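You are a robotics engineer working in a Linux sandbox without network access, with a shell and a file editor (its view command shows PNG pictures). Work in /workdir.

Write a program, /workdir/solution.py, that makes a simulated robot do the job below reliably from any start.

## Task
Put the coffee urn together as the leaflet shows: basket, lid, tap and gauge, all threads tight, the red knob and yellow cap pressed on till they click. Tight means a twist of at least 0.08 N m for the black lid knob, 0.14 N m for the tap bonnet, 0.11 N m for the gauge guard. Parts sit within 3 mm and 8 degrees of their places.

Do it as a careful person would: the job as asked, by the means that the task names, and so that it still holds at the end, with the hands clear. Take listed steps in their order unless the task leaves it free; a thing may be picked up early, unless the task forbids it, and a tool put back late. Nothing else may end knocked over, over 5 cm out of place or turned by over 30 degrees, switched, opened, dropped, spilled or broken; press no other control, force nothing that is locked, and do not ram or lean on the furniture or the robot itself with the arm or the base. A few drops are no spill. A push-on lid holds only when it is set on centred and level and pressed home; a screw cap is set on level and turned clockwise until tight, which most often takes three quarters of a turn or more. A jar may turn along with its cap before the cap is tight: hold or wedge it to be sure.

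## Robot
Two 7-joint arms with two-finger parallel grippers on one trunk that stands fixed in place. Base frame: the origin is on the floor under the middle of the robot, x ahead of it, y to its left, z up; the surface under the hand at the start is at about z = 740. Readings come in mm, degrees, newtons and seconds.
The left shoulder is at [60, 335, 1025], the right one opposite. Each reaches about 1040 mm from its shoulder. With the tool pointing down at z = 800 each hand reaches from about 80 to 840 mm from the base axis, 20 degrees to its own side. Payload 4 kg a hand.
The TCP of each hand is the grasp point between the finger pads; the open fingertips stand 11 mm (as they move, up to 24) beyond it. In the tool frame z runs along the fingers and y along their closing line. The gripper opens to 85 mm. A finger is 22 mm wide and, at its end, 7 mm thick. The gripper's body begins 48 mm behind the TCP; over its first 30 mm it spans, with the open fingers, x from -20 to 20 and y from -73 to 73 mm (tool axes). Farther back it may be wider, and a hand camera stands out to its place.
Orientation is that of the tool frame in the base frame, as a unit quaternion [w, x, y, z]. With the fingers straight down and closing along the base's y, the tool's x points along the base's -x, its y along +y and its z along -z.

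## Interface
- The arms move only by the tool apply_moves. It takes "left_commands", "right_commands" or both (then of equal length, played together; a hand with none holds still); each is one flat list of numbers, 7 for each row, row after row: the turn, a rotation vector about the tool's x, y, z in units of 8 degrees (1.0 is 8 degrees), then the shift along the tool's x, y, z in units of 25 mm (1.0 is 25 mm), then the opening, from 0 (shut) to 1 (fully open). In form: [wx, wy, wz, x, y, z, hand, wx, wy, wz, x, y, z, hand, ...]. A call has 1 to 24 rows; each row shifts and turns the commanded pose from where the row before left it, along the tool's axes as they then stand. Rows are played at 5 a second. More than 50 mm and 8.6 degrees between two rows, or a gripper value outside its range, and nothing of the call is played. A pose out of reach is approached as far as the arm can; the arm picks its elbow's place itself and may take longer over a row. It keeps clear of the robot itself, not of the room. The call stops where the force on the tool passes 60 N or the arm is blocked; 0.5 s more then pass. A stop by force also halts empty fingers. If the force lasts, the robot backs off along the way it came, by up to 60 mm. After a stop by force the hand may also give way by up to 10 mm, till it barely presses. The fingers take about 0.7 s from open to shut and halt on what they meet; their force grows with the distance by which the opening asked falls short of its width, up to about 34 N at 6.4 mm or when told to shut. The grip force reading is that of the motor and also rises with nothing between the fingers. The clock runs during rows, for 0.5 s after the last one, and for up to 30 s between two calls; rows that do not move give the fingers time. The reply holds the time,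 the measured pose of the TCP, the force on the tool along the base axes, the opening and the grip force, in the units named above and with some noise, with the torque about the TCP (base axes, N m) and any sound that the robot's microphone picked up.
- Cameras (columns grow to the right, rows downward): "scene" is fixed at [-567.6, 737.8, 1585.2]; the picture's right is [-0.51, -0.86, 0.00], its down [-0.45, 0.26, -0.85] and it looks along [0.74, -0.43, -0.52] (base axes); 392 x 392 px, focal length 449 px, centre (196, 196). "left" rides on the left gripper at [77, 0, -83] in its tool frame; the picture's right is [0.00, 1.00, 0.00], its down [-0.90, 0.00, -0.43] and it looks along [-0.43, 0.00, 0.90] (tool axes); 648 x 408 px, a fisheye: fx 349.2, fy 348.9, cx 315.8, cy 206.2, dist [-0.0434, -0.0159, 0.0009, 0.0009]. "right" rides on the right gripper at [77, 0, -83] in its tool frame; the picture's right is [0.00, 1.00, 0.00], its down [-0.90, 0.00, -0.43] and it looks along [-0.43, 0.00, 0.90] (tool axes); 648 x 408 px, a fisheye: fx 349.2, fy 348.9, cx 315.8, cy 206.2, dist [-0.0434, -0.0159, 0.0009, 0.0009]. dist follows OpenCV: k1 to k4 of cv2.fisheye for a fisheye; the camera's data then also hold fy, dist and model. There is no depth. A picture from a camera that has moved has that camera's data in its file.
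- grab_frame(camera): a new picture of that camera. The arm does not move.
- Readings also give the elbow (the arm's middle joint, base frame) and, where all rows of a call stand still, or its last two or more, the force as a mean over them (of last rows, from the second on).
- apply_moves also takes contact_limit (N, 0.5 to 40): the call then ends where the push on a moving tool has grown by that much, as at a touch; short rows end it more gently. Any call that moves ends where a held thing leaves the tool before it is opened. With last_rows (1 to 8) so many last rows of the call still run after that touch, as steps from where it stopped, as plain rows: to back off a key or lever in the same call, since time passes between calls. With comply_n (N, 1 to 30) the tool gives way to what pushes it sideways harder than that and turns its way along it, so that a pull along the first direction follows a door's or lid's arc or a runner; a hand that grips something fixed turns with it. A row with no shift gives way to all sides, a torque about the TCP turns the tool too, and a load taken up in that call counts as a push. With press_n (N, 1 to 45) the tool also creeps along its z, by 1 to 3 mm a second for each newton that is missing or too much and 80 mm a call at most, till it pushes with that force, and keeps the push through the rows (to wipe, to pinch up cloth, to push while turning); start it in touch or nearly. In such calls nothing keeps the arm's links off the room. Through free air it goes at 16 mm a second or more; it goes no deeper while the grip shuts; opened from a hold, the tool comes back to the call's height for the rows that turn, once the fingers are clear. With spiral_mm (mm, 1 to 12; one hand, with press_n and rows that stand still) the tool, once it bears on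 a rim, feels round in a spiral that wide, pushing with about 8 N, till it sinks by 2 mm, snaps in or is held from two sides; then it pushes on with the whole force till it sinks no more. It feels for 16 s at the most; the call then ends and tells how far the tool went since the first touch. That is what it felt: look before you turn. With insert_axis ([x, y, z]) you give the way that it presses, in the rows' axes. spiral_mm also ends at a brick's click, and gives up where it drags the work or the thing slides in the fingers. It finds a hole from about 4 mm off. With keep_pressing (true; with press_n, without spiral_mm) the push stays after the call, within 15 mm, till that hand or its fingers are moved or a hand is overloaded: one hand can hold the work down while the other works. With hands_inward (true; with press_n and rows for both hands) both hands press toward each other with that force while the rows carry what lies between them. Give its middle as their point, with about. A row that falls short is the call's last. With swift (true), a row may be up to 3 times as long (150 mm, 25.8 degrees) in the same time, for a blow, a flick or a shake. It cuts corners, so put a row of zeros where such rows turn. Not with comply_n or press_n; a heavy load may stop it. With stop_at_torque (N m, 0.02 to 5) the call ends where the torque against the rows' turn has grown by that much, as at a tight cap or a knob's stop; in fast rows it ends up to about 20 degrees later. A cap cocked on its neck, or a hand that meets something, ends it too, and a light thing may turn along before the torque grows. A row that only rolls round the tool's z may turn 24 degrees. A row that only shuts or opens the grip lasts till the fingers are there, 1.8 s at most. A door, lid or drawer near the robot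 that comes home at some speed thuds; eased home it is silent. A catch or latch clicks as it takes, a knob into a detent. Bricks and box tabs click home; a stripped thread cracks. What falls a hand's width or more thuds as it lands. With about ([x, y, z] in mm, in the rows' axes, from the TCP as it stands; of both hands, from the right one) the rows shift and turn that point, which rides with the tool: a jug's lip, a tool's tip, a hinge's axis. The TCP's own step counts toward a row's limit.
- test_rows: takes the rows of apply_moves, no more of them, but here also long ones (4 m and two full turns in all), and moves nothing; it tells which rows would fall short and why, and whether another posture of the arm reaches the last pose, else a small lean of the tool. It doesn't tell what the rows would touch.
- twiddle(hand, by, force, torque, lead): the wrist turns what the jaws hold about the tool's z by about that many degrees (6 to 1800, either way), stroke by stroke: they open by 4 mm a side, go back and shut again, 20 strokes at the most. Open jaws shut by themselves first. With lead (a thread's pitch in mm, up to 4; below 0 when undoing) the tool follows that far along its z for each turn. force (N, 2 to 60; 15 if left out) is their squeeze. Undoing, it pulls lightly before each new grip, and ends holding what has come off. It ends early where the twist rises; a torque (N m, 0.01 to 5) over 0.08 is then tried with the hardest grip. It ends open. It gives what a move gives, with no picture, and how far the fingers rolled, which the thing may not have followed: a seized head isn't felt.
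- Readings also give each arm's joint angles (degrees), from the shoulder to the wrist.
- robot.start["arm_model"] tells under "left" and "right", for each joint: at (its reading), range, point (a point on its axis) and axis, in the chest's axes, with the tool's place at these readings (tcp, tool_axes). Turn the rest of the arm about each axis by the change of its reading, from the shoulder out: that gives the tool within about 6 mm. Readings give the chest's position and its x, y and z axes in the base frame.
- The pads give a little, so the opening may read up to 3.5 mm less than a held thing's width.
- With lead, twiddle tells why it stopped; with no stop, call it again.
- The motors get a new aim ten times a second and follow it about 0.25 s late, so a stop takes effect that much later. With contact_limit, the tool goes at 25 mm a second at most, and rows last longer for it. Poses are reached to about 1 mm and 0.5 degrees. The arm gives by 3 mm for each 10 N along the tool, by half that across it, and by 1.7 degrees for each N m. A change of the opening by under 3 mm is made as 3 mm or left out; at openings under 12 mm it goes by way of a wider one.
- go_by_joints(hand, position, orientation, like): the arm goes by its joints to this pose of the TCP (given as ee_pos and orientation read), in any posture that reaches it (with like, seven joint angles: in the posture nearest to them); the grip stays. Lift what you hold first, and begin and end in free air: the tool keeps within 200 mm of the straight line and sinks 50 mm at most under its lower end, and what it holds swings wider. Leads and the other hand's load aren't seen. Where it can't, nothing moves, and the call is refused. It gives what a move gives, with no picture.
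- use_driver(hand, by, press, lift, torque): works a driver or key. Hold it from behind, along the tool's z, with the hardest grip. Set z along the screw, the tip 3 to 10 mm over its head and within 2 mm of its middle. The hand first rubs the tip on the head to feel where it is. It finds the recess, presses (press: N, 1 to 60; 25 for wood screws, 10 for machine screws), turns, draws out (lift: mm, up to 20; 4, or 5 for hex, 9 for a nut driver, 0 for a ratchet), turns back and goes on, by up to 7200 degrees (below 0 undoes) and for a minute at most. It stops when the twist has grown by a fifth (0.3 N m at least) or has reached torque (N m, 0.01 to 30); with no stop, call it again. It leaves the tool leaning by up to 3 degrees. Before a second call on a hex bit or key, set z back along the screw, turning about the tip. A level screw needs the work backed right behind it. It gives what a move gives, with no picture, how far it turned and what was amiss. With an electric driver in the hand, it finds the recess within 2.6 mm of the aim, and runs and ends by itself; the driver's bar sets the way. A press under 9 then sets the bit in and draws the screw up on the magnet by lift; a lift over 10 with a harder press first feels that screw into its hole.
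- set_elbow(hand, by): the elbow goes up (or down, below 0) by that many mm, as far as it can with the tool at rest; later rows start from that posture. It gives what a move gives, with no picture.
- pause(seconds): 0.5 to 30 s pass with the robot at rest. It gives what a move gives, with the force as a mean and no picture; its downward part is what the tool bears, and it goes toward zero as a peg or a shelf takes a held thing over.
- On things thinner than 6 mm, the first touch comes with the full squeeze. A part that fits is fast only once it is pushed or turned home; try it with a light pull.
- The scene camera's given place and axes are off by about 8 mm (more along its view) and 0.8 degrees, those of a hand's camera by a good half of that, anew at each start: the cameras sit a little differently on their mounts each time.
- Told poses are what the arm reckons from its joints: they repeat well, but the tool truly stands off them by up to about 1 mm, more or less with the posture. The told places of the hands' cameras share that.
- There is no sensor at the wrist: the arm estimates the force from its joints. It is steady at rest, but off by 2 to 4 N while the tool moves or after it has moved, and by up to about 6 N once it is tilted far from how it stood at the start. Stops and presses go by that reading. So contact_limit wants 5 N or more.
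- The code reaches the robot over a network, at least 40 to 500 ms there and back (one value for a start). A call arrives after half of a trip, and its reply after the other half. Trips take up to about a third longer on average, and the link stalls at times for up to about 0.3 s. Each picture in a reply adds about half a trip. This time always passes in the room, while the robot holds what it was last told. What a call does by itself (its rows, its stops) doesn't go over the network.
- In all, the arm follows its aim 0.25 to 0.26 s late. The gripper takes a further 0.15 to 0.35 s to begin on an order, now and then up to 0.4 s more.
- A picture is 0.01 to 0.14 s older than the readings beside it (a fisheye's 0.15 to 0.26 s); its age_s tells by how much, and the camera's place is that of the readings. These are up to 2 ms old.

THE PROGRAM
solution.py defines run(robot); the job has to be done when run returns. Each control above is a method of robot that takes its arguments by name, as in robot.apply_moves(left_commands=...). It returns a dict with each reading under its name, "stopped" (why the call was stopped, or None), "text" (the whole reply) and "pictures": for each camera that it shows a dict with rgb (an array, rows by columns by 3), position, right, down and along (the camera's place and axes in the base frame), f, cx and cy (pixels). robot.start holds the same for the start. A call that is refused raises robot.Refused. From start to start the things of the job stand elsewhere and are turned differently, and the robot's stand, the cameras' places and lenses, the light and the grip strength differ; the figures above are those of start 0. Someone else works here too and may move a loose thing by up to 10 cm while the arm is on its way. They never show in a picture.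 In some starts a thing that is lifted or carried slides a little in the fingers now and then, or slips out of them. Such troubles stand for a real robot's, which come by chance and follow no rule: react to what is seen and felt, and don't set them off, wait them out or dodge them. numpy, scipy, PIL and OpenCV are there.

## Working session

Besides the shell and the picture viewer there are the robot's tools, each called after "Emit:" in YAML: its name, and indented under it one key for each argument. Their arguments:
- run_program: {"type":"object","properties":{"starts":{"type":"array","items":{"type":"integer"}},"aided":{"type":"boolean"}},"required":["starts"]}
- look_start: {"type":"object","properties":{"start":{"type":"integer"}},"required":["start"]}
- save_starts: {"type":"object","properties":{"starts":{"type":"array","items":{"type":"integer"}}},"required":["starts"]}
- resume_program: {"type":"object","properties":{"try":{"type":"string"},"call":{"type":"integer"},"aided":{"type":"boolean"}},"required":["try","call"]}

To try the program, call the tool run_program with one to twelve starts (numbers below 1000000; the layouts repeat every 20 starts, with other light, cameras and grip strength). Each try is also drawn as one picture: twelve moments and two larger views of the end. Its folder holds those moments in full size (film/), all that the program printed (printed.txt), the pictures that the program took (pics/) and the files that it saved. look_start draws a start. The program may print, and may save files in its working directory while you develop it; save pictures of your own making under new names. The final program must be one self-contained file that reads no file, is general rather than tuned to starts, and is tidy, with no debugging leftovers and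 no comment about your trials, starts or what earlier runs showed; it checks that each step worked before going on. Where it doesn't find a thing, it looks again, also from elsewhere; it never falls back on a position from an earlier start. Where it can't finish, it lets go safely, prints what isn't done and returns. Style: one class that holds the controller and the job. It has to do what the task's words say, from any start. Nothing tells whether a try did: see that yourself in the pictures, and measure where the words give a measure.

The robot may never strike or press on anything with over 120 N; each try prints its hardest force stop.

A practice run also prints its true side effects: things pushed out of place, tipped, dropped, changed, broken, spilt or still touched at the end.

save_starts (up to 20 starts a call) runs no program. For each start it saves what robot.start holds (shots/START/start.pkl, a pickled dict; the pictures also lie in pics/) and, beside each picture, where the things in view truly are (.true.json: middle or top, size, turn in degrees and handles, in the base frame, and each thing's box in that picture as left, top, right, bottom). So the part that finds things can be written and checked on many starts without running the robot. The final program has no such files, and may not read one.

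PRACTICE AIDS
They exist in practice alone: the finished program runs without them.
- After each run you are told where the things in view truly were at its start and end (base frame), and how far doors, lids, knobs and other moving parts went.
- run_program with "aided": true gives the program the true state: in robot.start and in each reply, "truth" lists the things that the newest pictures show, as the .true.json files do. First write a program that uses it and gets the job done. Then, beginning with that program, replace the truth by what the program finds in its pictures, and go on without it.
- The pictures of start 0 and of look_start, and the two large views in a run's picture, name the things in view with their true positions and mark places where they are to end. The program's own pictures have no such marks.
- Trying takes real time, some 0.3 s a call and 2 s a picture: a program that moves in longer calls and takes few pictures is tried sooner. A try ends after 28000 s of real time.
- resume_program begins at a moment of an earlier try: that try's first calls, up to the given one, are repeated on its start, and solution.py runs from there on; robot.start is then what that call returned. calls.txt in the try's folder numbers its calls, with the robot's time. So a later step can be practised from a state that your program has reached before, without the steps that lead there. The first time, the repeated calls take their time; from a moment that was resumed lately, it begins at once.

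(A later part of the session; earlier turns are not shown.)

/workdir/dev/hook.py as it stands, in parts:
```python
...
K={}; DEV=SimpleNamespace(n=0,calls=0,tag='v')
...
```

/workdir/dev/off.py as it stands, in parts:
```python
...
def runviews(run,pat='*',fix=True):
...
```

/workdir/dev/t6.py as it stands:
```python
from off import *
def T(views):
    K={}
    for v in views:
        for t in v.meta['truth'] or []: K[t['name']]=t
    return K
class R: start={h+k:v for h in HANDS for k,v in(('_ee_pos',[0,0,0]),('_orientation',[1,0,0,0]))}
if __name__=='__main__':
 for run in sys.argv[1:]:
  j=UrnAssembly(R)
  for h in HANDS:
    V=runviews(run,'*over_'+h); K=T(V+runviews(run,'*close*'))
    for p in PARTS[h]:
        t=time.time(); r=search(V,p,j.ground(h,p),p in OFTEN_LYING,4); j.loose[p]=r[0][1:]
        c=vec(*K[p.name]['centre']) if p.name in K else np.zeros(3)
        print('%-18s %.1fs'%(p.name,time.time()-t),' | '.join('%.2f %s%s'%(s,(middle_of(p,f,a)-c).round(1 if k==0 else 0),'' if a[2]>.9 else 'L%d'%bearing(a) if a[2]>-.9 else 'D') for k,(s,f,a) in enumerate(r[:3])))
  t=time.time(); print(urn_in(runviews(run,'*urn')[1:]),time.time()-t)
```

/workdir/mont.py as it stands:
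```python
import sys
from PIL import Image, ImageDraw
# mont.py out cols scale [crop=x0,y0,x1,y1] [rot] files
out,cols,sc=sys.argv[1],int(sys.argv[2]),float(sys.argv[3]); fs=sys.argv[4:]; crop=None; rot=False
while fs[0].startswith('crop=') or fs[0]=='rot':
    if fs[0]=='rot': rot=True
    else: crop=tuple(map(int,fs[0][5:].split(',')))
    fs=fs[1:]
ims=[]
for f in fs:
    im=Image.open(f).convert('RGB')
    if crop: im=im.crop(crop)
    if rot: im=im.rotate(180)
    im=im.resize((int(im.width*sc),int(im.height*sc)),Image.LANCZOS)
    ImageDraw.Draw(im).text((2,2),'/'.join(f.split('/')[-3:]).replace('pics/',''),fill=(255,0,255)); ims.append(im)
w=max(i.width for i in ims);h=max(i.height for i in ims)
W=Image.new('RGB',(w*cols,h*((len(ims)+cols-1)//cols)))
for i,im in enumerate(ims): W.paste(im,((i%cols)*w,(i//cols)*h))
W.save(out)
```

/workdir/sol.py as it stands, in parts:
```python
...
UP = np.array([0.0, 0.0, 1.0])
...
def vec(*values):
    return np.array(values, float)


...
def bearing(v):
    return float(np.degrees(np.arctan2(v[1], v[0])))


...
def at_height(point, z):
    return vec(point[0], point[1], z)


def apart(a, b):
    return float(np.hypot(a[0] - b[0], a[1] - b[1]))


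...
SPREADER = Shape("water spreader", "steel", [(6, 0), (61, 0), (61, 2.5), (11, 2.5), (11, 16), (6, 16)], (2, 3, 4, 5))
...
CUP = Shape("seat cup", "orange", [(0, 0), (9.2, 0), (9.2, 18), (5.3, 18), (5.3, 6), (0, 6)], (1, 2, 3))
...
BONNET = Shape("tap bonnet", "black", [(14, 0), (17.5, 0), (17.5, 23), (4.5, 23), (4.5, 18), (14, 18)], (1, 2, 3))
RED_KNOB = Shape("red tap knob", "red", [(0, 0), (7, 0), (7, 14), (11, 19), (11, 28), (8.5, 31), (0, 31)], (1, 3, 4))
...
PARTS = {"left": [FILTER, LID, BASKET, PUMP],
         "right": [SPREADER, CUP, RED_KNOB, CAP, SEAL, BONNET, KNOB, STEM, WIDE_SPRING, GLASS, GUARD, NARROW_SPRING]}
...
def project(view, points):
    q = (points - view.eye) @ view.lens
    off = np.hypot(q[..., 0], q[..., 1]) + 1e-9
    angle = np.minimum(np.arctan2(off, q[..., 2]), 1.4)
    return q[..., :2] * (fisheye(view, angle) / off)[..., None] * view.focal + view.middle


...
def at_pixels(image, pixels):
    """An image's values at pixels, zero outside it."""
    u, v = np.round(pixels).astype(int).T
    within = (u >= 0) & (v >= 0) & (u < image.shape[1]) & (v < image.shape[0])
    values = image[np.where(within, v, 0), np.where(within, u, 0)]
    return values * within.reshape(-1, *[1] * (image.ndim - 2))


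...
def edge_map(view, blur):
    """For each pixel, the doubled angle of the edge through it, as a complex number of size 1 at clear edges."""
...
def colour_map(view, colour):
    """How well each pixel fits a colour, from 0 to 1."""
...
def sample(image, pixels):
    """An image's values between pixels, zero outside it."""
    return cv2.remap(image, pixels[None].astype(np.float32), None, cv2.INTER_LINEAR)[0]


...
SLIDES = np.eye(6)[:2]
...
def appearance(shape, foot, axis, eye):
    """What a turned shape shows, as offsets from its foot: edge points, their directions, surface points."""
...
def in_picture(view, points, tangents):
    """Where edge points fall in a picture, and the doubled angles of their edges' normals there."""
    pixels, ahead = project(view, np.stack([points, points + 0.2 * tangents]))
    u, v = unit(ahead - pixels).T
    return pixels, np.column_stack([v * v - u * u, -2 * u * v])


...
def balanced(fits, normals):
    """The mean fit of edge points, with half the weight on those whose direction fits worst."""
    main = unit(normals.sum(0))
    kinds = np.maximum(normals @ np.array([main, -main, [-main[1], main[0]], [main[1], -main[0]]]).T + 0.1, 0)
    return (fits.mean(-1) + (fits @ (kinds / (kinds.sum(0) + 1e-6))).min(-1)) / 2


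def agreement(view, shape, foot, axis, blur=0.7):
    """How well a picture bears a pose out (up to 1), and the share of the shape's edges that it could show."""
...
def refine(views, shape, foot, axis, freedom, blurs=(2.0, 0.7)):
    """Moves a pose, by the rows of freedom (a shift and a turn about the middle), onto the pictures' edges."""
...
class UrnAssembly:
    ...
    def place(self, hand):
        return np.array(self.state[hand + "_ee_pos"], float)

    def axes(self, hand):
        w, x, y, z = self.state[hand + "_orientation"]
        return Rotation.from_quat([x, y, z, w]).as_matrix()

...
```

Emit:
run_program:
  starts: [20,22,24,26,30,34,35,36]
  aided: true

```text
start 20: the program ran to its end; ended at 67 s after 44 calls; force stops 0; side effects: none; picture: runs/026_start20/film.png
truly, at the start (base frame, mm): coffee urn body middle [485.0, 113.0, 847.0], turned -103.0 degrees; pump tube middle [552.0, 340.0, 827.0], turned -92.0 degrees; wide basket spring middle [475.0, -91.0, 756.0], turned -90.0 degrees; coffee basket middle [373.0, 372.0, 769.0], turned -92.0 degrees; mesh filter middle [374.0, 516.0, 756.0], turned -92.0 degrees; water spreader middle [565.0, -126.0, 753.0], turned -90.0 degrees; urn lid middle [536.0, 484.0, 766.0], turned -92.0 degrees; seat cup middle [365.0, -91.0, 754.0], turned -90.0 degrees; tap stem middle [365.0, -156.0, 776.0], turned -90.0 degrees; narrow tap spring middle [419.0, -320.0, 755.0], turned -80.0 degrees; gauge seal middle [374.0, -261.0, 749.0], turned 39.0 degrees; gauge tube middle [590.0, -231.0, 807.0], turned -90.0 degrees; black lid knob middle [614.0, -379.0, 754.0], turned -124.0 degrees; tap bonnet middle [440.0, -151.0, 756.0], turned -90.0 degrees; red tap knob middle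 [435.0, -216.0, 760.0], turned -90.0 degrees; gauge guard middle [544.0, -407.0, 752.0], turned -57.0 degrees
truly, at the end (base frame, mm): coffee urn body middle [485.0, 113.0, 847.0], turned -103.0 degrees; pump tube middle [552.0, 340.0, 827.0], turned -92.0 degrees; wide basket spring middle [475.0, -91.0, 756.0], turned -90.0 degrees; coffee basket middle [373.0, 372.0, 769.0], turned -92.0 degrees; mesh filter middle [374.0, 516.0, 756.0], turned -92.0 degrees; water spreader middle [565.0, -126.0, 753.0], turned -90.0 degrees; urn lid middle [536.0, 484.0, 766.0], turned -92.0 degrees; seat cup middle [365.0, -91.0, 754.0], turned -90.0 degrees; tap stem middle [365.0, -156.0, 776.0], turned -90.0 degrees; narrow tap spring middle [419.0, -320.0, 755.0], turned -80.0 degrees; gauge seal middle [374.0, -261.0, 749.0], turned 39.0 degrees; gauge tube middle [590.0, -231.0, 807.0], turned -90.0 degrees; black lid knob middle [614.0, -379.0, 754.0], turned -124.0 degrees; tap bonnet middle [440.0, -151.0, 756.0], turned -90.0 degrees; red tap knob middle [435.0, -216.0, 760.0], turned -90.0 degrees; gauge guard middle [544.0, -407.0, 752.0], turned -57.0 degrees

start 22: the program ran to its end; ended at 67 s after 45 calls; force stops 0; side effects: none; picture: runs/026_start22/film.png
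truly, at the start (base frame, mm): coffee urn body middle [512.0, 7.0, 847.0], turned 3.0 degrees; pump tube middle [623.0, 226.0, 827.0], turned -101.0 degrees; wide basket spring middle [525.0, -191.0, 756.0], turned -90.0 degrees; coffee basket middle [451.0, 284.0, 769.0], turned -101.0 degrees; mesh filter middle [473.0, 426.0, 756.0], turned -101.0 degrees; water spreader middle [615.0, -226.0, 753.0], turned -90.0 degrees; urn lid middle [628.0, 370.0, 766.0], turned -101.0 degrees; seat cup middle [415.0, -191.0, 754.0], turned -90.0 degrees; tap stem middle [415.0, -256.0, 776.0], turned -90.0 degrees; narrow tap spring middle [424.0, -357.0, 755.0], turned -170.0 degrees; gauge seal middle [393.0, -357.0, 749.0], turned 144.0 degrees; gauge tube middle [640.0, -331.0, 807.0], turned -90.0 degrees; black lid knob middle [658.0, -477.0, 754.0], turned 95.0 degrees; tap bonnet middle [490.0, -251.0, 756.0], turned -90.0 degrees; red tap knob middle [485.0, -316.0, 760.0], turned -90.0 degrees; gauge guard middle [598.0, -403.0, 757.0], turned 68.0 degrees
truly, at the end (base frame, mm): coffee urn body middle [512.0, 7.0, 847.0], turned 3.0 degrees; pump tube middle [623.0, 226.0, 827.0], turned -101.0 degrees; wide basket spring middle [525.0, -191.0, 756.0], turned -90.0 degrees; coffee basket middle [451.0, 284.0, 769.0], turned -101.0 degrees; mesh filter middle [473.0, 426.0, 756.0], turned -101.0 degrees; water spreader middle [615.0, -226.0, 753.0], turned -90.0 degrees; urn lid middle [628.0, 370.0, 766.0], turned -101.0 degrees; seat cup middle [415.0, -191.0, 754.0], turned -90.0 degrees; tap stem middle [415.0, -256.0, 776.0], turned -90.0 degrees; narrow tap spring middle [424.0, -357.0, 755.0], turned -170.0 degrees; gauge seal middle [393.0, -357.0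, 749.0], turned 144.0 degrees; gauge tube middle [640.0, -331.0, 807.0], turned -90.0 degrees; black lid knob middle [658.0, -477.0, 754.0], turned 95.0 degrees; tap bonnet middle [490.0, -251.0, 756.0], turned -90.0 degrees; red tap knob middle [485.0, -316.0, 760.0], turned -90.0 degrees; gauge guard middle [598.0, -403.0, 757.0], turned 68.0 degrees

start 24: the program ran to its end; ended at 64 s after 43 calls; force stops 0; side effects: none; picture: runs/026_start24/film.png
truly, at the start (base frame, mm): coffee urn body middle [484.0, 58.0, 847.0], turned -167.0 degrees; pump tube middle [558.0, 285.0, 827.0], turned -95.0 degrees; wide basket spring middle [475.0, -141.0, 756.0], turned -90.0 degrees; coffee basket middle [381.0, 325.0, 769.0], turned -95.0 degrees; mesh filter middle [389.0, 469.0, 756.0], turned -95.0 degrees; water spreader middle [565.0, -176.0, 753.0], turned -90.0 degrees; urn lid middle [549.0, 429.0, 766.0], turned -95.0 degrees; seat cup middle [365.0, -141.0, 754.0], turned -90.0 degrees; tap stem middle [365.0, -206.0, 776.0], turned -90.0 degrees; narrow tap spring middle [316.0, -422.0, 750.0], turned -139.0 degrees; gauge seal middle [398.0, -436.0, 744.0], turned -107.0 degrees; gauge tube middle [590.0, -281.0, 807.0], turned -90.0 degrees; black lid knob middle [533.0, -330.0, 759.0], turned 70.0 degrees; tap bonnet middle [440.0, -201.0, 756.0], turned -90.0 degrees; red tap knob middle [435.0, -266.0, 760.0], turned -90.0 degrees; gauge guard middle [529.0, -424.0, 753.0], turned 159.0 degrees
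truly, at the end (base frame, mm): coffee urn body middle [484.0, 58.0, 847.0], turned -167.0 degrees; pump tube middle [558.0, 285.0, 827.0], turned -95.0 degrees; wide basket spring middle [475.0, -141.0, 756.0], turned -90.0 degrees; coffee basket middle [381.0, 325.0, 769.0], turned -95.0 degrees; mesh filter middle [389.0, 469.0, 756.0], turned -95.0 degrees; water spreader middle [565.0, -176.0, 753.0], turned -90.0 degrees; urn lid middle [549.0, 429.0, 766.0], turned -95.0 degrees; seat cup middle [365.0, -141.0, 754.0], turned -90.0 degrees; tap stem middle [365.0, -206.0, 776.0], turned -90.0 degrees; narrow tap spring middle [316.0, -422.0, 750.0], turned -139.0 degrees; gauge seal middle [398.0, -436.0, 744.0], turned -107.0 degrees; gauge tube middle [590.0, -281.0, 807.0], turned -90.0 degrees; black lid knob middle [533.0, -330.0, 759.0], turned 70.0 degrees; tap bonnet middle [440.0, -201.0, 756.0], turned -90.0 degrees; red tap knob middle [435.0, -266.0, 760.0], turned -90.0 degrees; gauge guard middle [529.0, -424.0, 753.0], turned 159.0 degrees

start 26: the program ran to its end; ended at 89 s after 45 calls; force stops 0; side effects: none; picture: runs/026_start26/film.png
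truly, at the start (base frame, mm): coffee urn body middle [455.0, -24.0, 847.0], turned -90.0 degrees; pump tube middle [541.0, 173.0, 827.0], turned -97.0 degrees; wide basket spring middle [425.0, -241.0, 756.0], turned -90.0 degrees; coffee basket middle [365.0, 221.0, 769.0], turned -97.0 degrees; mesh filter middle [379.0, 364.0, 756.0], turned -97.0 degrees; water spreader middle [515.0, -276.0, 753.0], turned -90.0 degrees; urn lid middle [537.0, 318.0, 766.0], turned -97.0 degrees; seat cup middle [315.0, -241.0, 754.0], turned -90.0 degrees; tap stem middle [315.0, -306.0, 776.0], turned -90.0 degrees; narrow tap spring middle [237.0, -474.0, 746.0], turned -89.0 degrees; gauge seal middle [402.0, -517.0, 744.0], turned 31.0 degrees; gauge tube middle [540.0, -381.0, 807.0], turned -90.0 degrees; black lid knob middle [498.0, -416.0, 759.0], turned -17.0 degrees; tap bonnet middle [390.0, -301.0, 756.0], turned -90.0 degrees; red tap knob middle [385.0, -366.0, 760.0], turned -90.0 degrees; gauge guard middle [520.0, -535.0, 753.0], turned -148.0 degrees
truly, at the end (base frame, mm): coffee urn body middle [455.0, -24.0, 847.0], turned -90.0 degrees; pump tube middle [541.0, 173.0, 827.0], turned -97.0 degrees; wide basket spring middle [425.0, -241.0, 756.0], turned -90.0 degrees; coffee basket middle [365.0, 221.0, 769.0], turned -97.0 degrees; mesh filter middle [379.0, 364.0, 756.0], turned -97.0 degrees; water spreader middle [515.0, -276.0, 753.0], turned -90.0 degrees; urn lid middle [537.0, 318.0, 766.0], turned -97.0 degrees; seat cup middle [315.0, -241.0, 754.0], turned -90.0 degrees; tap stem middle [315.0, -306.0, 776.0], turned -90.0 degrees; gauge seal middle [402.0, -517.0, 744.0], turned 31.0 degrees; gauge tube middle [540.0, -381.0, 807.0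], turned -90.0 degrees; black lid knob middle [498.0, -416.0, 759.0], turned -17.0 degrees; tap bonnet middle [390.0, -301.0, 756.0], turned -90.0 degrees; red tap knob middle [385.0, -366.0, 760.0], turned -90.0 degrees; gauge guard middle [520.0, -535.0, 753.0], turned -148.0 degrees; gauge cap middle [362.0, -469.0, 754.0], turned -137.0 degrees

start 30: the program ran to its end; ended at 87 s after 45 calls; force stops 0; side effects: none; picture: runs/026_start30/film.png
truly, at the start (base frame, mm): coffee urn body middle [649.0, -46.0, 847.0], turned -77.0 degrees; pump tube middle [698.0, 166.0, 827.0], turned -97.0 degrees; wide basket spring middle [625.0, -241.0, 756.0], turned -90.0 degrees; coffee basket middle [522.0, 213.0, 769.0], turned -97.0 degrees; mesh filter middle [535.0, 357.0, 756.0], turned -97.0 degrees; water spreader middle [715.0, -276.0, 753.0], turned -90.0 degrees; urn lid middle [694.0, 311.0, 766.0], turned -97.0 degrees; seat cup middle [515.0, -241.0, 754.0], turned -90.0 degrees; tap stem middle [515.0, -306.0, 776.0], turned -90.0 degrees; narrow tap spring middle [492.0, -529.0, 750.0], turned 53.0 degrees; gauge seal middle [526.0, -403.0, 749.0], turned -117.0 degrees; gauge tube middle [740.0, -381.0, 807.0], turned -90.0 degrees; black lid knob middle [675.0, -471.0, 759.0], turned 24.0 degrees; tap bonnet middle [590.0, -301.0, 756.0], turned -90.0 degrees; red tap knob middle [585.0, -366.0, 760.0], turned -90.0 degrees; gauge guard middle [771.0, -425.0, 810.0], turned -133.0 degrees
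truly, at the end (base frame, mm): coffee urn body middle [649.0, -46.0, 847.0], turned -77.0 degrees; pump tube middle [698.0, 166.0, 827.0], turned -97.0 degrees; wide basket spring middle [625.0, -241.0, 756.0], turned -90.0 degrees; coffee basket middle [522.0, 213.0, 769.0], turned -97.0 degrees; mesh filter middle [535.0, 357.0, 756.0], turned -97.0 degrees; water spreader middle [715.0, -276.0, 753.0], turned -90.0 degrees; urn lid middle [694.0, 311.0, 766.0], turned -97.0 degrees; seat cup middle [515.0, -241.0, 754.0], turned -90.0 degrees; tap stem middle [515.0, -306.0, 776.0], turned -90.0 degrees; narrow tap spring middle [492.0, -529.0, 750.0], turned 53.0 degrees; gauge seal middle [526.0, -403.0, 749.0], turned -117.0 degrees; gauge tube middle [740.0, -381.0, 807.0], turned -90.0 degrees; black lid knob middle [675.0, -471.0, 759.0], turned 24.0 degrees; tap bonnet middle [590.0, -301.0, 756.0], turned -90.0 degrees; red tap knob middle [585.0, -366.0, 760.0], turned -90.0 degrees; gauge guard middle [771.0, -425.0, 810.0], turned -133.0 degrees

start 34: the program ran to its end; ended at 71 s after 42 calls; force stops 0; side effects: none; picture: runs/026_start34/film.png
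truly, at the start (base frame, mm): coffee urn body middle [497.0, 1.0, 847.0], turned 170.0 degrees; pump tube middle [561.0, 212.0, 827.0], turned -100.0 degrees; wide basket spring middle [475.0, -191.0, 756.0], turned -90.0 degrees; coffee basket middle [389.0, 269.0, 769.0], turned -100.0 degrees; mesh filter middle [409.0, 412.0, 756.0], turned -100.0 degrees; water spreader middle [565.0, -226.0, 753.0], turned -90.0 degrees; urn lid middle [565.0, 357.0, 766.0], turned -100.0 degrees; seat cup middle [365.0, -191.0, 754.0], turned -90.0 degrees; tap stem middle [365.0, -256.0, 776.0], turned -90.0 degrees; narrow tap spring middle [456.0, -492.0, 750.0], turned 150.0 degrees; gauge seal middle [301.0, -404.0, 744.0], turned -3.0 degrees; gauge tube middle [590.0, -331.0, 807.0], turned -90.0 degrees; black lid knob middle [617.0, -463.0, 754.0], turned -65.0 degrees; tap bonnet middle [440.0, -251.0, 756.0], turned -90.0 degrees; red tap knob middle [435.0, -316.0, 760.0], turned -90.0 degrees; gauge guard middle [546.0, -470.0, 805.0], turned -2.0 degrees
truly, at the end (base frame, mm): coffee urn body middle [497.0, 1.0, 847.0], turned 170.0 degrees; pump tube middle [561.0, 212.0, 827.0], turned -100.0 degrees; wide basket spring middle [475.0, -191.0, 756.0], turned -90.0 degrees; coffee basket middle [389.0, 269.0, 769.0], turned -100.0 degrees; mesh filter middle [409.0, 412.0, 756.0], turned -100.0 degrees; water spreader middle [565.0, -226.0, 753.0], turned -90.0 degrees; urn lid middle [565.0, 357.0, 766.0], turned -100.0 degrees; seat cup middle [365.0, -191.0, 754.0], turned -90.0 degrees; tap stem middle [365.0, -256.0, 776.0], turned -90.0 degrees; narrow tap spring middle [456.0, -492.0, 750.0], turned 150.0 degrees; gauge seal middle [301.0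, -404.0, 744.0], turned -3.0 degrees; gauge tube middle [590.0, -331.0, 807.0], turned -90.0 degrees; black lid knob middle [617.0, -463.0, 754.0], turned -65.0 degrees; tap bonnet middle [440.0, -251.0, 756.0], turned -90.0 degrees; red tap knob middle [435.0, -316.0, 760.0], turned -90.0 degrees; gauge guard middle [546.0, -470.0, 805.0], turned -2.0 degrees

start 35: the program ran to its end; ended at 80 s after 45 calls; force stops 0; side effects: none; picture: runs/026_start35/film.png
truly, at the start (base frame, mm): coffee urn body middle [639.0, 9.0, 847.0], turned -179.0 degrees; pump tube middle [713.0, 210.0, 827.0], turned -95.0 degrees; wide basket spring middle [625.0, -191.0, 756.0], turned -90.0 degrees; coffee basket middle [536.0, 252.0, 769.0], turned -95.0 degrees; mesh filter middle [545.0, 395.0, 756.0], turned -95.0 degrees; water spreader middle [715.0, -226.0, 753.0], turned -90.0 degrees; urn lid middle [705.0, 354.0, 766.0], turned -95.0 degrees; seat cup middle [515.0, -191.0, 754.0], turned -90.0 degrees; tap stem middle [515.0, -256.0, 776.0], turned -90.0 degrees; narrow tap spring middle [557.0, -459.0, 746.0], turned -179.0 degrees; gauge seal middle [622.0, -494.0, 744.0], turned 73.0 degrees; gauge tube middle [740.0, -331.0, 807.0], turned -90.0 degrees; black lid knob middle [673.0, -346.0, 759.0], turned 23.0 degrees; tap bonnet middle [590.0, -251.0, 756.0], turned -90.0 degrees; red tap knob middle [585.0, -316.0, 760.0], turned -90.0 degrees; gauge guard middle [770.0, -406.0, 810.0], turned -157.0 degrees
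truly, at the end (base frame, mm): coffee urn body middle [639.0, 9.0, 847.0], turned -179.0 degrees; pump tube middle [713.0, 210.0, 827.0], turned -95.0 degrees; wide basket spring middle [625.0, -191.0, 756.0], turned -90.0 degrees; coffee basket middle [536.0, 252.0, 769.0], turned -95.0 degrees; mesh filter middle [545.0, 395.0, 756.0], turned -95.0 degrees; water spreader middle [715.0, -226.0, 753.0], turned -90.0 degrees; urn lid middle [705.0, 354.0, 766.0], turned -95.0 degrees; seat cup middle [515.0, -191.0, 754.0], turned -90.0 degrees; tap stem middle [515.0, -256.0, 776.0], turned -90.0 degrees; narrow tap spring middle [557.0, -459.0, 746.0], turned -179.0 degrees; gauge seal middle [622.0, -494.0, 744.0], turned 73.0 degrees; gauge tube middle [740.0, -331.0, 807.0], turned -90.0 degrees; black lid knob middle [673.0, -346.0, 759.0], turned 23.0 degrees; tap bonnet middle [590.0, -251.0, 756.0], turned -90.0 degrees; red tap knob middle [585.0, -316.0, 760.0], turned -90.0 degrees; gauge guard middle [770.0, -406.0, 810.0], turned -157.0 degrees

start 36: the program ran to its end; ended at 61 s after 42 calls; force stops 0; side effects: none; picture: runs/026_start36/film.png
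truly, at the start (base frame, mm): coffee urn body middle [692.0, 4.0, 847.0], turned 94.0 degrees; pump tube middle [732.0, 224.0, 827.0], turned -91.0 degrees; wide basket spring middle [625.0, -191.0, 756.0], turned -90.0 degrees; coffee basket middle [552.0, 252.0, 769.0], turned -91.0 degrees; mesh filter middle [550.0, 396.0, 756.0], turned -91.0 degrees; water spreader middle [715.0, -226.0, 753.0], turned -90.0 degrees; urn lid middle [713.0, 367.0, 766.0], turned -91.0 degrees; seat cup middle [515.0, -191.0, 754.0], turned -90.0 degrees; tap stem middle [515.0, -256.0, 776.0], turned -90.0 degrees; narrow tap spring middle [472.0, -397.0, 755.0], turned -109.0 degrees; gauge seal middle [521.0, -421.0, 749.0], turned -102.0 degrees; gauge tube middle [740.0, -331.0, 807.0], turned -90.0 degrees; black lid knob middle [687.0, -354.0, 759.0], turned -139.0 degrees; tap bonnet middle [590.0, -251.0, 756.0], turned -90.0 degrees; red tap knob middle [585.0, -316.0, 760.0], turned -90.0 degrees; gauge guard middle [740.0, -391.0, 810.0], turned -90.0 degrees
truly, at the end (base frame, mm): coffee urn body middle [692.0, 4.0, 847.0], turned 94.0 degrees; pump tube middle [732.0, 224.0, 827.0], turned -91.0 degrees; wide basket spring middle [625.0, -191.0, 756.0], turned -90.0 degrees; coffee basket middle [552.0, 252.0, 769.0], turned -91.0 degrees; mesh filter middle [550.0, 396.0, 756.0], turned -91.0 degrees; water spreader middle [715.0, -226.0, 753.0], turned -90.0 degrees; urn lid middle [713.0, 367.0, 766.0], turned -91.0 degrees; seat cup middle [515.0, -191.0, 754.0], turned -90.0 degrees; tap stem middle [515.0, -256.0, 776.0], turned -90.0 degrees; narrow tap spring middle [472.0, -397.0, 755.0], turned -109.0 degrees; gauge seal middle [521.0, -421.0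, 749.0], turned -102.0 degrees; gauge tube middle [740.0, -331.0, 807.0], turned -90.0 degrees; black lid knob middle [687.0, -354.0, 759.0], turned -139.0 degrees; tap bonnet middle [590.0, -251.0, 756.0], turned -90.0 degrees; red tap knob middle [585.0, -316.0, 760.0], turned -90.0 degrees; gauge guard middle [740.0, -391.0, 810.0], turned -90.0 degrees
```

```bash
cd /workdir; for d in runs/026*; do echo $d; grep -E 'calib|rim|sides|true urn|FAIL|^t |Error' $d/printed.txt | cut -c1-170 | sed 's/np.float64//g'; done
```

```text
runs/026_start20
calib [ 7.75 -3.39 -3.47 -0.65 -0.63 -0.58] [ 564.65 -125.4   745.  ] [0.22 0.01 0.08 0.56 0.1  0.84 0.   0.01 0.12 0.33 0.09 0.3  0.16 0.   0.32 0.01]
   rim [519.52 106.94 952.  ] 0.6626132325220978
   rim [518.67 106.08 952.  ] 0.5798500839504129
   sides -11.0 [((0.0009090172881654679), (-19.0)), ((0.44114886020305727), (167.5))]
   true urn (array([519.1 , 105.13, 847.  ]), -193.0)
t 66.4 1798679377.313731
runs/026_start22
calib [  1.61  -3.27 -12.99  -0.2   -0.66   0.11] [ 614.89 -223.91  745.  ] [0.41 0.01 0.44 0.32 0.04 0.12 0.17 0.25 0.22 0.15 0.42 0.35 0.05 0.08 0.07 0.17]
   rim [510.47  44.08 952.  ] 0.6165224323285534
   rim [511.24  42.42 952.  ] 0.6146699855993523
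   sides -87.0 [((0.29274244921729625), (-87.5)), ((-0.008585077008207022), (101.0))]
   true urn (array([510.17,  41.95, 847.  ]), -87.0)
t 66.4 1798679387.63133
runs/026_start24
calib [ 2.14  1.94  7.43  0.09  0.23 -0.06] [ 564.56 -176.42  745.  ] [0.21 0.05 0.82 0.1  0.1  0.19 0.05 0.16 0.08 0.03 0.13 0.1  0.01 0.07 0.01 0.14]
   rim [492.08  23.01 952.  ] 0.6717701615356522
   rim [493.35  21.97 952.  ] 0.6160517753047821
   sides -78.0 [((0.0020949553590419376), (-86.0)), ((0.15135671387933108), (103.5))]
   true urn (array([491.87,  23.9 , 847.  ]), -257.0)
t 64.2 1798679361.5733984
runs/026_start26
calib [ 4.47  2.41 -2.83  0.07  0.25  0.06] [ 513.52 -275.19  745.  ] [0.14 0.   0.06 0.29 0.11 0.29 0.27 0.35 0.13 0.17 0.3  0.08 0.07 0.01 0.14 0.  ]
   rim [492.07 -23.69 952.  ] 0.6170394872066329
   rim [488.41 -24.42 952.  ] 0.5732378935338015
   sides -1.0 [((0.020143871134260857), (5.5)), ((0.43988691941363645), (-180.0))]
   true urn (array([490., -24., 847.]), -180.0)
t 88.5 1798679372.4525962
runs/026_start30
calib [-1.38  1.31  1.68  0.08 -0.32 -0.13] [ 715.03 -275.89  745.  ] [0.17 0.25 0.08 0.03 0.1  0.15 0.23 0.04 0.15 0.64 0.07 0.4  0.06 0.15 0.1  0.04]
   rim [682.39 -37.57 952.  ] 0.6753642816289512
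   rim [683.74 -37.33 952.  ] 0.6545152028062715
   sides 14.0 [((0.029119319240360923), (19.0)), ((0.40816071834553935), (-167.0))]
   true urn (array([683.1 , -38.13, 847.  ]), -167.0)
t 86.0 1798679400.605512
runs/026_start34
calib [ 1.63  2.   -6.64 -0.03 -0.28  0.19] [ 565.19 -225.44  745.  ] [0.06 0.02 0.06 0.01 0.13 0.07 0.03 0.07 0.28 0.06 0.06 0.22 0.11 0.04 0.25 0.09]
   rim [491.66 -34.16 952.  ] 0.6391178764638121
   rim [491.11 -34.4  952.  ] 0.6664817102233397
   sides 79.0 [((0.12108684193170242), (79.5)), ((0.0411101719877029), (-109.0))]
   true urn (array([490.92, -33.47, 847.  ]), 80.0)
t 70.3 1798679365.1138263
runs/026_start35
calib [ 4.72  3.52  1.4   0.17 -0.37  0.37] [ 714.86 -226.43  745.  ] [0.2  0.02 0.06 0.17 0.05 0.04 0.1  0.08 0.35 0.21 0.07 0.12 0.19 0.25 0.47 0.13]
   rim [638.36 -27.09 952.  ] 0.7360978198779006
   rim [639.75 -27.45 952.  ] 0.6917098029362044
   sides -90.0 [((-0.008652467252921342), (-91.0)), ((0.20621019891668077), (90.5))]
   true urn (array([639.61, -25.99, 847.  ]), -269.0)
t 79.0 1798679372.4351149
runs/026_start36
calib [-3.77  2.33 -2.82  0.28  0.32  0.03] [ 715.09 -225.98  745.  ] [0.02 0.15 0.25 0.31 0.04 0.06 0.13 0.06 0.15 0.64 0.01 0.41 0.16 0.04 0.87 0.1 ]
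   rim [655.44   0.82 952.  ] 0.7193940573393343
   rim [657.01   1.58 952.  ] 0.6845995701793244
   sides 3.0 [((0.4752373875953952), (4.0))]
   true urn (array([657.09,   1.56, 847.  ]), 4.0)
t 61.1 1798679382.9884877
```

```bash
cd /workdir && python3 mont.py tmp/a.png 4 0.6 rot runs/026_start*/002_over_right.png
```

```text
(no output)
```

View /workdir/tmp/a.png

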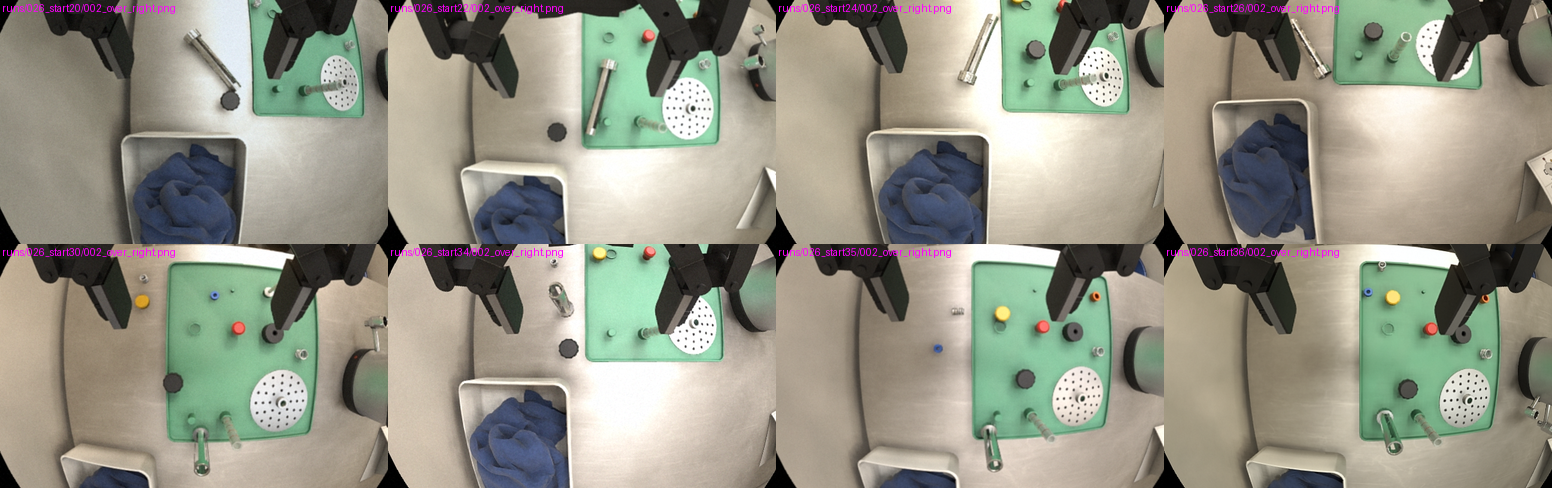

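```bash
cd /workdir/dev && cat > t9.py <<'E'
from off import *
from t6 import T
for s in sys.argv[1:]:
    V=runviews('026_start'+s); K=T(V); print('start',s, V[0].focal, V[0].middle, V[0].bend)
    for v in V[4:15]:
        out=[]
        for p in (SPREADER,BONNET,RED_KNOB,CUP):
            f=at_height(vec(*K[p.name]['centre']),745)
            if agreement(v,p,f,UP)[1]<.95: out.append(' '*19); continue
            g,_=refine([v],p,f,UP,SLIDES,(3,1.5,.7)); out.append('%5.1f %5.1f (%.2f) '%(*(g-f)[:2],agreement(v,p,g,UP)[0]))
        print(v.path[-16:].ljust(16),'hd %4d z %4d age %.2f'%(bearing(v.axes[:,0]),v.place[2],v.meta['age_s']),*out)
E
python3 t9.py 22 26 34
```

```text
start 22 [349.2 348.9] [315.3 205.7] [-0.04 -0.02  0.    0.  ]
22/005_cal_right hd  -69 z  953 age 0.24   0.3   2.3 (0.70)    1.0   1.3 (0.31)    1.2   1.4 (0.32)                     
22/006_cal_right hd    9 z  953 age 0.23   0.2   1.7 (0.68)    1.0   1.5 (0.37)    0.5   1.5 (0.39)    0.2   1.1 (0.35) 
22/007_cal_right hd   90 z  953 age 0.22  -0.2   1.9 (0.80)    0.8   1.5 (0.57)    0.1   1.4 (0.36)    0.9   0.8 (0.54) 
22/008_cal_right hd   90 z 1068 age 0.22  -0.4   2.4 (0.69)    0.1   1.7 (0.26)    0.0   1.9 (0.36)   -0.2   0.5 (0.44) 
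22/009_cal_right hd    9 z 1068 age 0.22  -0.0   2.3 (0.65)    0.4   1.5 (0.31)   -0.1   1.3 (0.37)   -0.6   0.7 (0.34) 
22/010_cal_right hd  -70 z 1068 age 0.22  -0.8   2.4 (0.67)   -0.1   1.5 (0.27)    0.9   1.7 (0.33)   -0.9   1.2 (0.33) 
22/011_cal_right hd    9 z  993 age 0.23  -0.2   2.0 (0.74)    0.6   1.8 (0.60)                        0.0   1.2 (0.55) 
22/012_cal_right hd    9 z  993 age 0.23  -0.3   2.0 (0.69)    0.5   1.4 (0.28)   -0.4   1.6 (0.33)                     
arrow_tap_spring hd   -3 z  909 age 0.22                       0.2   0.5 (0.56)    0.4   1.1 (0.62)    0.2   0.7 (0.64) 
lose_gauge_guard hd   -7 z  923 age 0.22   0.2   1.0 (0.72)                        0.7   0.6 (0.24)                     
close_gauge_tube hd    0 z  913 age 0.22                       0.9   0.1 (0.30)    0.5   0.6 (0.28)                     
start 26 [349.2 348.9] [315.3 205.7] [-0.04 -0.02  0.    0.  ]
26/005_cal_right hd  -71 z  954 age 0.20  -1.3   1.0 (0.68)   -0.6   0.7 (0.36)   -0.6   1.0 (0.42)   -1.2   0.7 (0.53) 
26/006_cal_right hd    8 z  955 age 0.17  -1.2   0.9 (0.70)   -0.5   0.9 (0.40)   -1.3   0.9 (0.36)   -1.1   0.8 (0.56) 
26/007_cal_right hd   87 z  954 age 0.19  -1.4   0.5 (0.76)   -0.7   1.0 (0.68)   -1.3   0.9 (0.42)   -0.4   0.5 (0.71) 
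26/008_cal_right hd   87 z 1069 age 0.18  -1.9   0.6 (0.74)   -0.8   0.9 (0.52)   -1.4   0.8 (0.39)   -0.9   0.3 (0.66) 
26/009_cal_right hd    7 z 1070 age 0.19  -1.8   0.8 (0.67)   -1.0   0.9 (0.32)   -2.0   0.8 (0.41)   -1.7   0.8 (0.50) 
26/010_cal_right hd  -72 z 1069 age 0.19  -1.7   0.9 (0.67)   -0.9   0.6 (0.33)   -1.2   1.1 (0.47)   -1.5   0.8 (0.54) 
26/011_cal_right hd    8 z  994 age 0.18  -1.5   0.7 (0.75)   -1.0   0.9 (0.70)   -2.0   0.4 (0.34)   -1.2   0.6 (0.69) 
26/012_cal_right hd    8 z  994 age 0.19  -1.5   0.7 (0.70)   -0.6   0.7 (0.34)   -1.3   1.2 (0.40)   -1.1   0.8 (0.39) 
arrow_tap_spring hd  -37 z  917 age 0.20                      -2.4  -0.6 (0.78)   -2.2   0.4 (0.43)   -1.6  -0.2 (0.66) 
lose_gauge_guard hd  -23 z  926 age 0.17                                          -0.3   1.1 (0.33)                     
close_gauge_tube hd   -5 z  921 age 0.18  -0.9   0.9 (0.72)   -0.3   0.8 (0.33)   -0.2   1.1 (0.38)                     
start 34 [349.2 348.9] [315.3 205.7] [-0.04 -0.02  0.    0.  ]
34/005_cal_right hd  -67 z  954 age 0.17   0.1   0.6 (0.63)    0.3   0.4 (0.31)    0.3   0.5 (0.37)   -0.4   0.8 (0.32) 
34/006_cal_right hd   12 z  954 age 0.18   0.3   0.5 (0.63)    0.2   0.7 (0.34)   -0.5   0.3 (0.41)   -0.5   0.9 (0.38) 
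34/007_cal_right hd   92 z  954 age 0.19   0.1   0.5 (0.73)   -0.0   1.0 (0.41)   -0.8   0.4 (0.38)    0.2   0.9 (0.46) 
34/008_cal_right hd   92 z 1069 age 0.19   0.1   0.7 (0.66)   -0.1   1.0 (0.31)   -0.7   0.5 (0.41)   -0.1   0.9 (0.34) 
34/009_cal_right hd   12 z 1070 age 0.18   0.2   0.8 (0.62)    0.2   1.0 (0.29)   -0.4   0.4 (0.41)   -0.3   1.0 (0.38) 
34/010_cal_right hd  -67 z 1069 age 0.18  -0.0   0.7 (0.56)    0.1   0.6 (0.24)   -0.1   0.6 (0.32)   -0.2   0.8 (0.30) 
34/011_cal_right hd   12 z  995 age 0.17   0.3   0.5 (0.68)    0.2   1.1 (0.39)                       -0.3   0.8 (0.51) 
34/012_cal_right hd   12 z  995 age 0.16   0.4   0.3 (0.54)    0.6   0.3 (0.29)   -0.4   0.3 (0.39)                     
arrow_tap_spring hd  -21 z  904 age 0.17   0.6   0.4 (0.62)    0.7   0.5 (0.48)    0.6   0.3 (0.41)                     
lose_gauge_guard hd  -15 z  925 age 0.19   0.9   1.3 (0.67)                                                             
close_gauge_tube hd    0 z  916 age 0.17                       0.2   0.9 (0.32)    0.0   0.7 (0.25)                     
```

```bash
cd /workdir/dev && cat > data.py <<'E'
from off import *
import pickle
def T(views):
    K={}
    for v in views:
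        for t in v.meta['truth'] or []: K[t['name']]=t
    return K
def sets(names=None):
    for d in names or ['024_start29']+[os.path.basename(d) for d in sorted(glob.glob('/workdir/runs/026_*'))]:
        V=runviews(d); yield d[-2:],V,T(V)
def parts2(view, shape, foot, axis, blur=0.7):
    points, tangents, skin = appearance(shape, foot, axis, view.eye)[:3]
    pixels, normals = in_picture(view, foot + points, tangents)
    skin = project(view, foot + skin)
    seen, skin_seen = at_pixels(view.free, pixels), at_pixels(view.free, skin)
    f=(sample(edge_map(view, blur), pixels) * normals).sum(1)[seen]
    return f.mean(), balanced(f, normals[seen]), sample(colour_map(view, shape.colour), skin)[skin_seen].mean()
E
cat > t9.py <<'E'
from data import *
R={}; S={}
for s,V,K in sets():
    for p in PARTS['right']:
        t=K.get(p.name)
        if not t or t['tilt']>5: continue
        f=at_height(vec(*t['centre']),745 if t['foot_top_z'][0]>742 else 740)
        for v in V:
            if 'urn' in v.path or v.meta['hand']!='right' or agreement(v,p,f,UP)[1]<.95 or apart(v.eye,f)>0.55*(v.eye[2]-745): continue
            g,_=refine([v],p,f,UP,SLIDES,(2,.7))
            if apart(g,f)<4: R.setdefault(p.name,{}).setdefault(s,[]).append(parts2(v,p,g,UP)); S.setdefault(p.name,[]).append((v.path,g,v.eye[2]))
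for n,d in R.items(): print(n[:12].ljust(12),' | '.join('%s %.2f %.2f %.2f'%(s,*np.median(x,0)) for s,x in d.items()))
pickle.dump(S,open('/workdir/tmp/S.pkl','wb'))
E
python3 t9.py
```

```text
water spread 29 0.80 0.74 0.99 | 20 0.77 0.71 0.94 | 22 0.77 0.72 0.96 | 24 0.77 0.72 0.96 | 26 0.78 0.72 0.97 | 30 0.79 0.75 0.96 | 34 0.67 0.64 0.99 | 35 0.82 0.77 0.99 | 36 0.80 0.77 0.97
seat cup     29 0.90 0.89 0.73 | 20 0.85 0.83 0.64 | 22 0.84 0.81 0.55 | 24 0.87 0.85 0.73 | 26 0.87 0.85 0.77 | 30 0.87 0.86 0.89 | 34 0.84 0.81 0.35 | 35 0.89 0.87 0.76 | 36 0.89 0.88 0.77
red tap knob 29 0.82 0.79 0.58 | 20 0.78 0.75 0.57 | 22 0.78 0.76 0.49 | 24 0.79 0.76 0.55 | 26 0.80 0.77 0.55 | 30 0.76 0.72 0.58 | 34 0.80 0.78 0.49 | 35 0.81 0.79 0.57 | 36 0.81 0.77 0.55
gauge cap    29 0.92 0.90 0.84 | 26 0.85 0.83 0.76 | 34 0.79 0.78 0.27
gauge seal   29 0.85 0.83 0.73 | 20 0.81 0.78 0.50 | 22 0.82 0.79 0.32 | 24 0.77 0.75 0.18 | 26 0.79 0.76 0.22 | 30 0.80 0.78 0.69 | 34 0.53 0.47 0.19 | 35 0.85 0.83 0.78 | 36 0.83 0.81 0.66
tap bonnet   29 0.87 0.84 0.44 | 20 0.83 0.79 0.72 | 22 0.84 0.81 0.47 | 24 0.85 0.81 0.46 | 26 0.85 0.82 0.44 | 30 0.84 0.81 0.46 | 34 0.83 0.80 0.35 | 35 0.86 0.82 0.47 | 36 0.84 0.81 0.55
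black lid kn 29 0.85 0.85 0.68 | 20 0.74 0.64 0.62 | 22 0.88 0.87 0.58 | 24 0.79 0.77 0.49 | 26 0.81 0.80 0.50 | 30 0.72 0.63 0.69 | 34 0.88 0.87 0.28 | 35 0.87 0.85 0.51 | 36 0.83 0.81 0.74
tap stem     29 0.81 0.79 0.88 | 20 0.70 0.69 0.82 | 22 0.74 0.72 0.84 | 24 0.72 0.71 0.79 | 26 0.71 0.69 0.80 | 30 0.76 0.73 0.85 | 34 0.72 0.71 0.91 | 35 0.75 0.74 0.91 | 36 0.74 0.70 0.71
wide basket  29 0.67 0.65 0.91 | 20 0.57 0.53 0.87 | 22 0.63 0.60 0.91 | 24 0.61 0.57 0.88 | 26 0.60 0.57 0.89 | 30 0.60 0.58 0.91 | 34 0.61 0.58 0.94 | 35 0.67 0.64 0.93 | 36 0.59 0.57 0.87
gauge tube   29 0.66 0.64 0.85 | 20 0.53 0.52 0.79 | 22 0.54 0.52 0.82 | 24 0.58 0.54 0.79 | 26 0.63 0.61 0.78 | 30 0.58 0.55 0.80 | 34 0.57 0.53 0.87 | 35 0.54 0.50 0.89 | 36 0.61 0.56 0.77
narrow tap s 29 0.60 0.58 1.00 | 20 0.55 0.54 0.83 | 22 0.59 0.53 0.86 | 24 0.61 0.57 1.00 | 30 0.45 0.42 1.00 | 34 0.57 0.52 1.00 | 36 0.67 0.65 0.86
gauge guard  30 0.62 0.60 1.00 | 34 0.56 0.54 1.00 | 35 0.63 0.58 1.00 | 36 0.67 0.66 1.00
```

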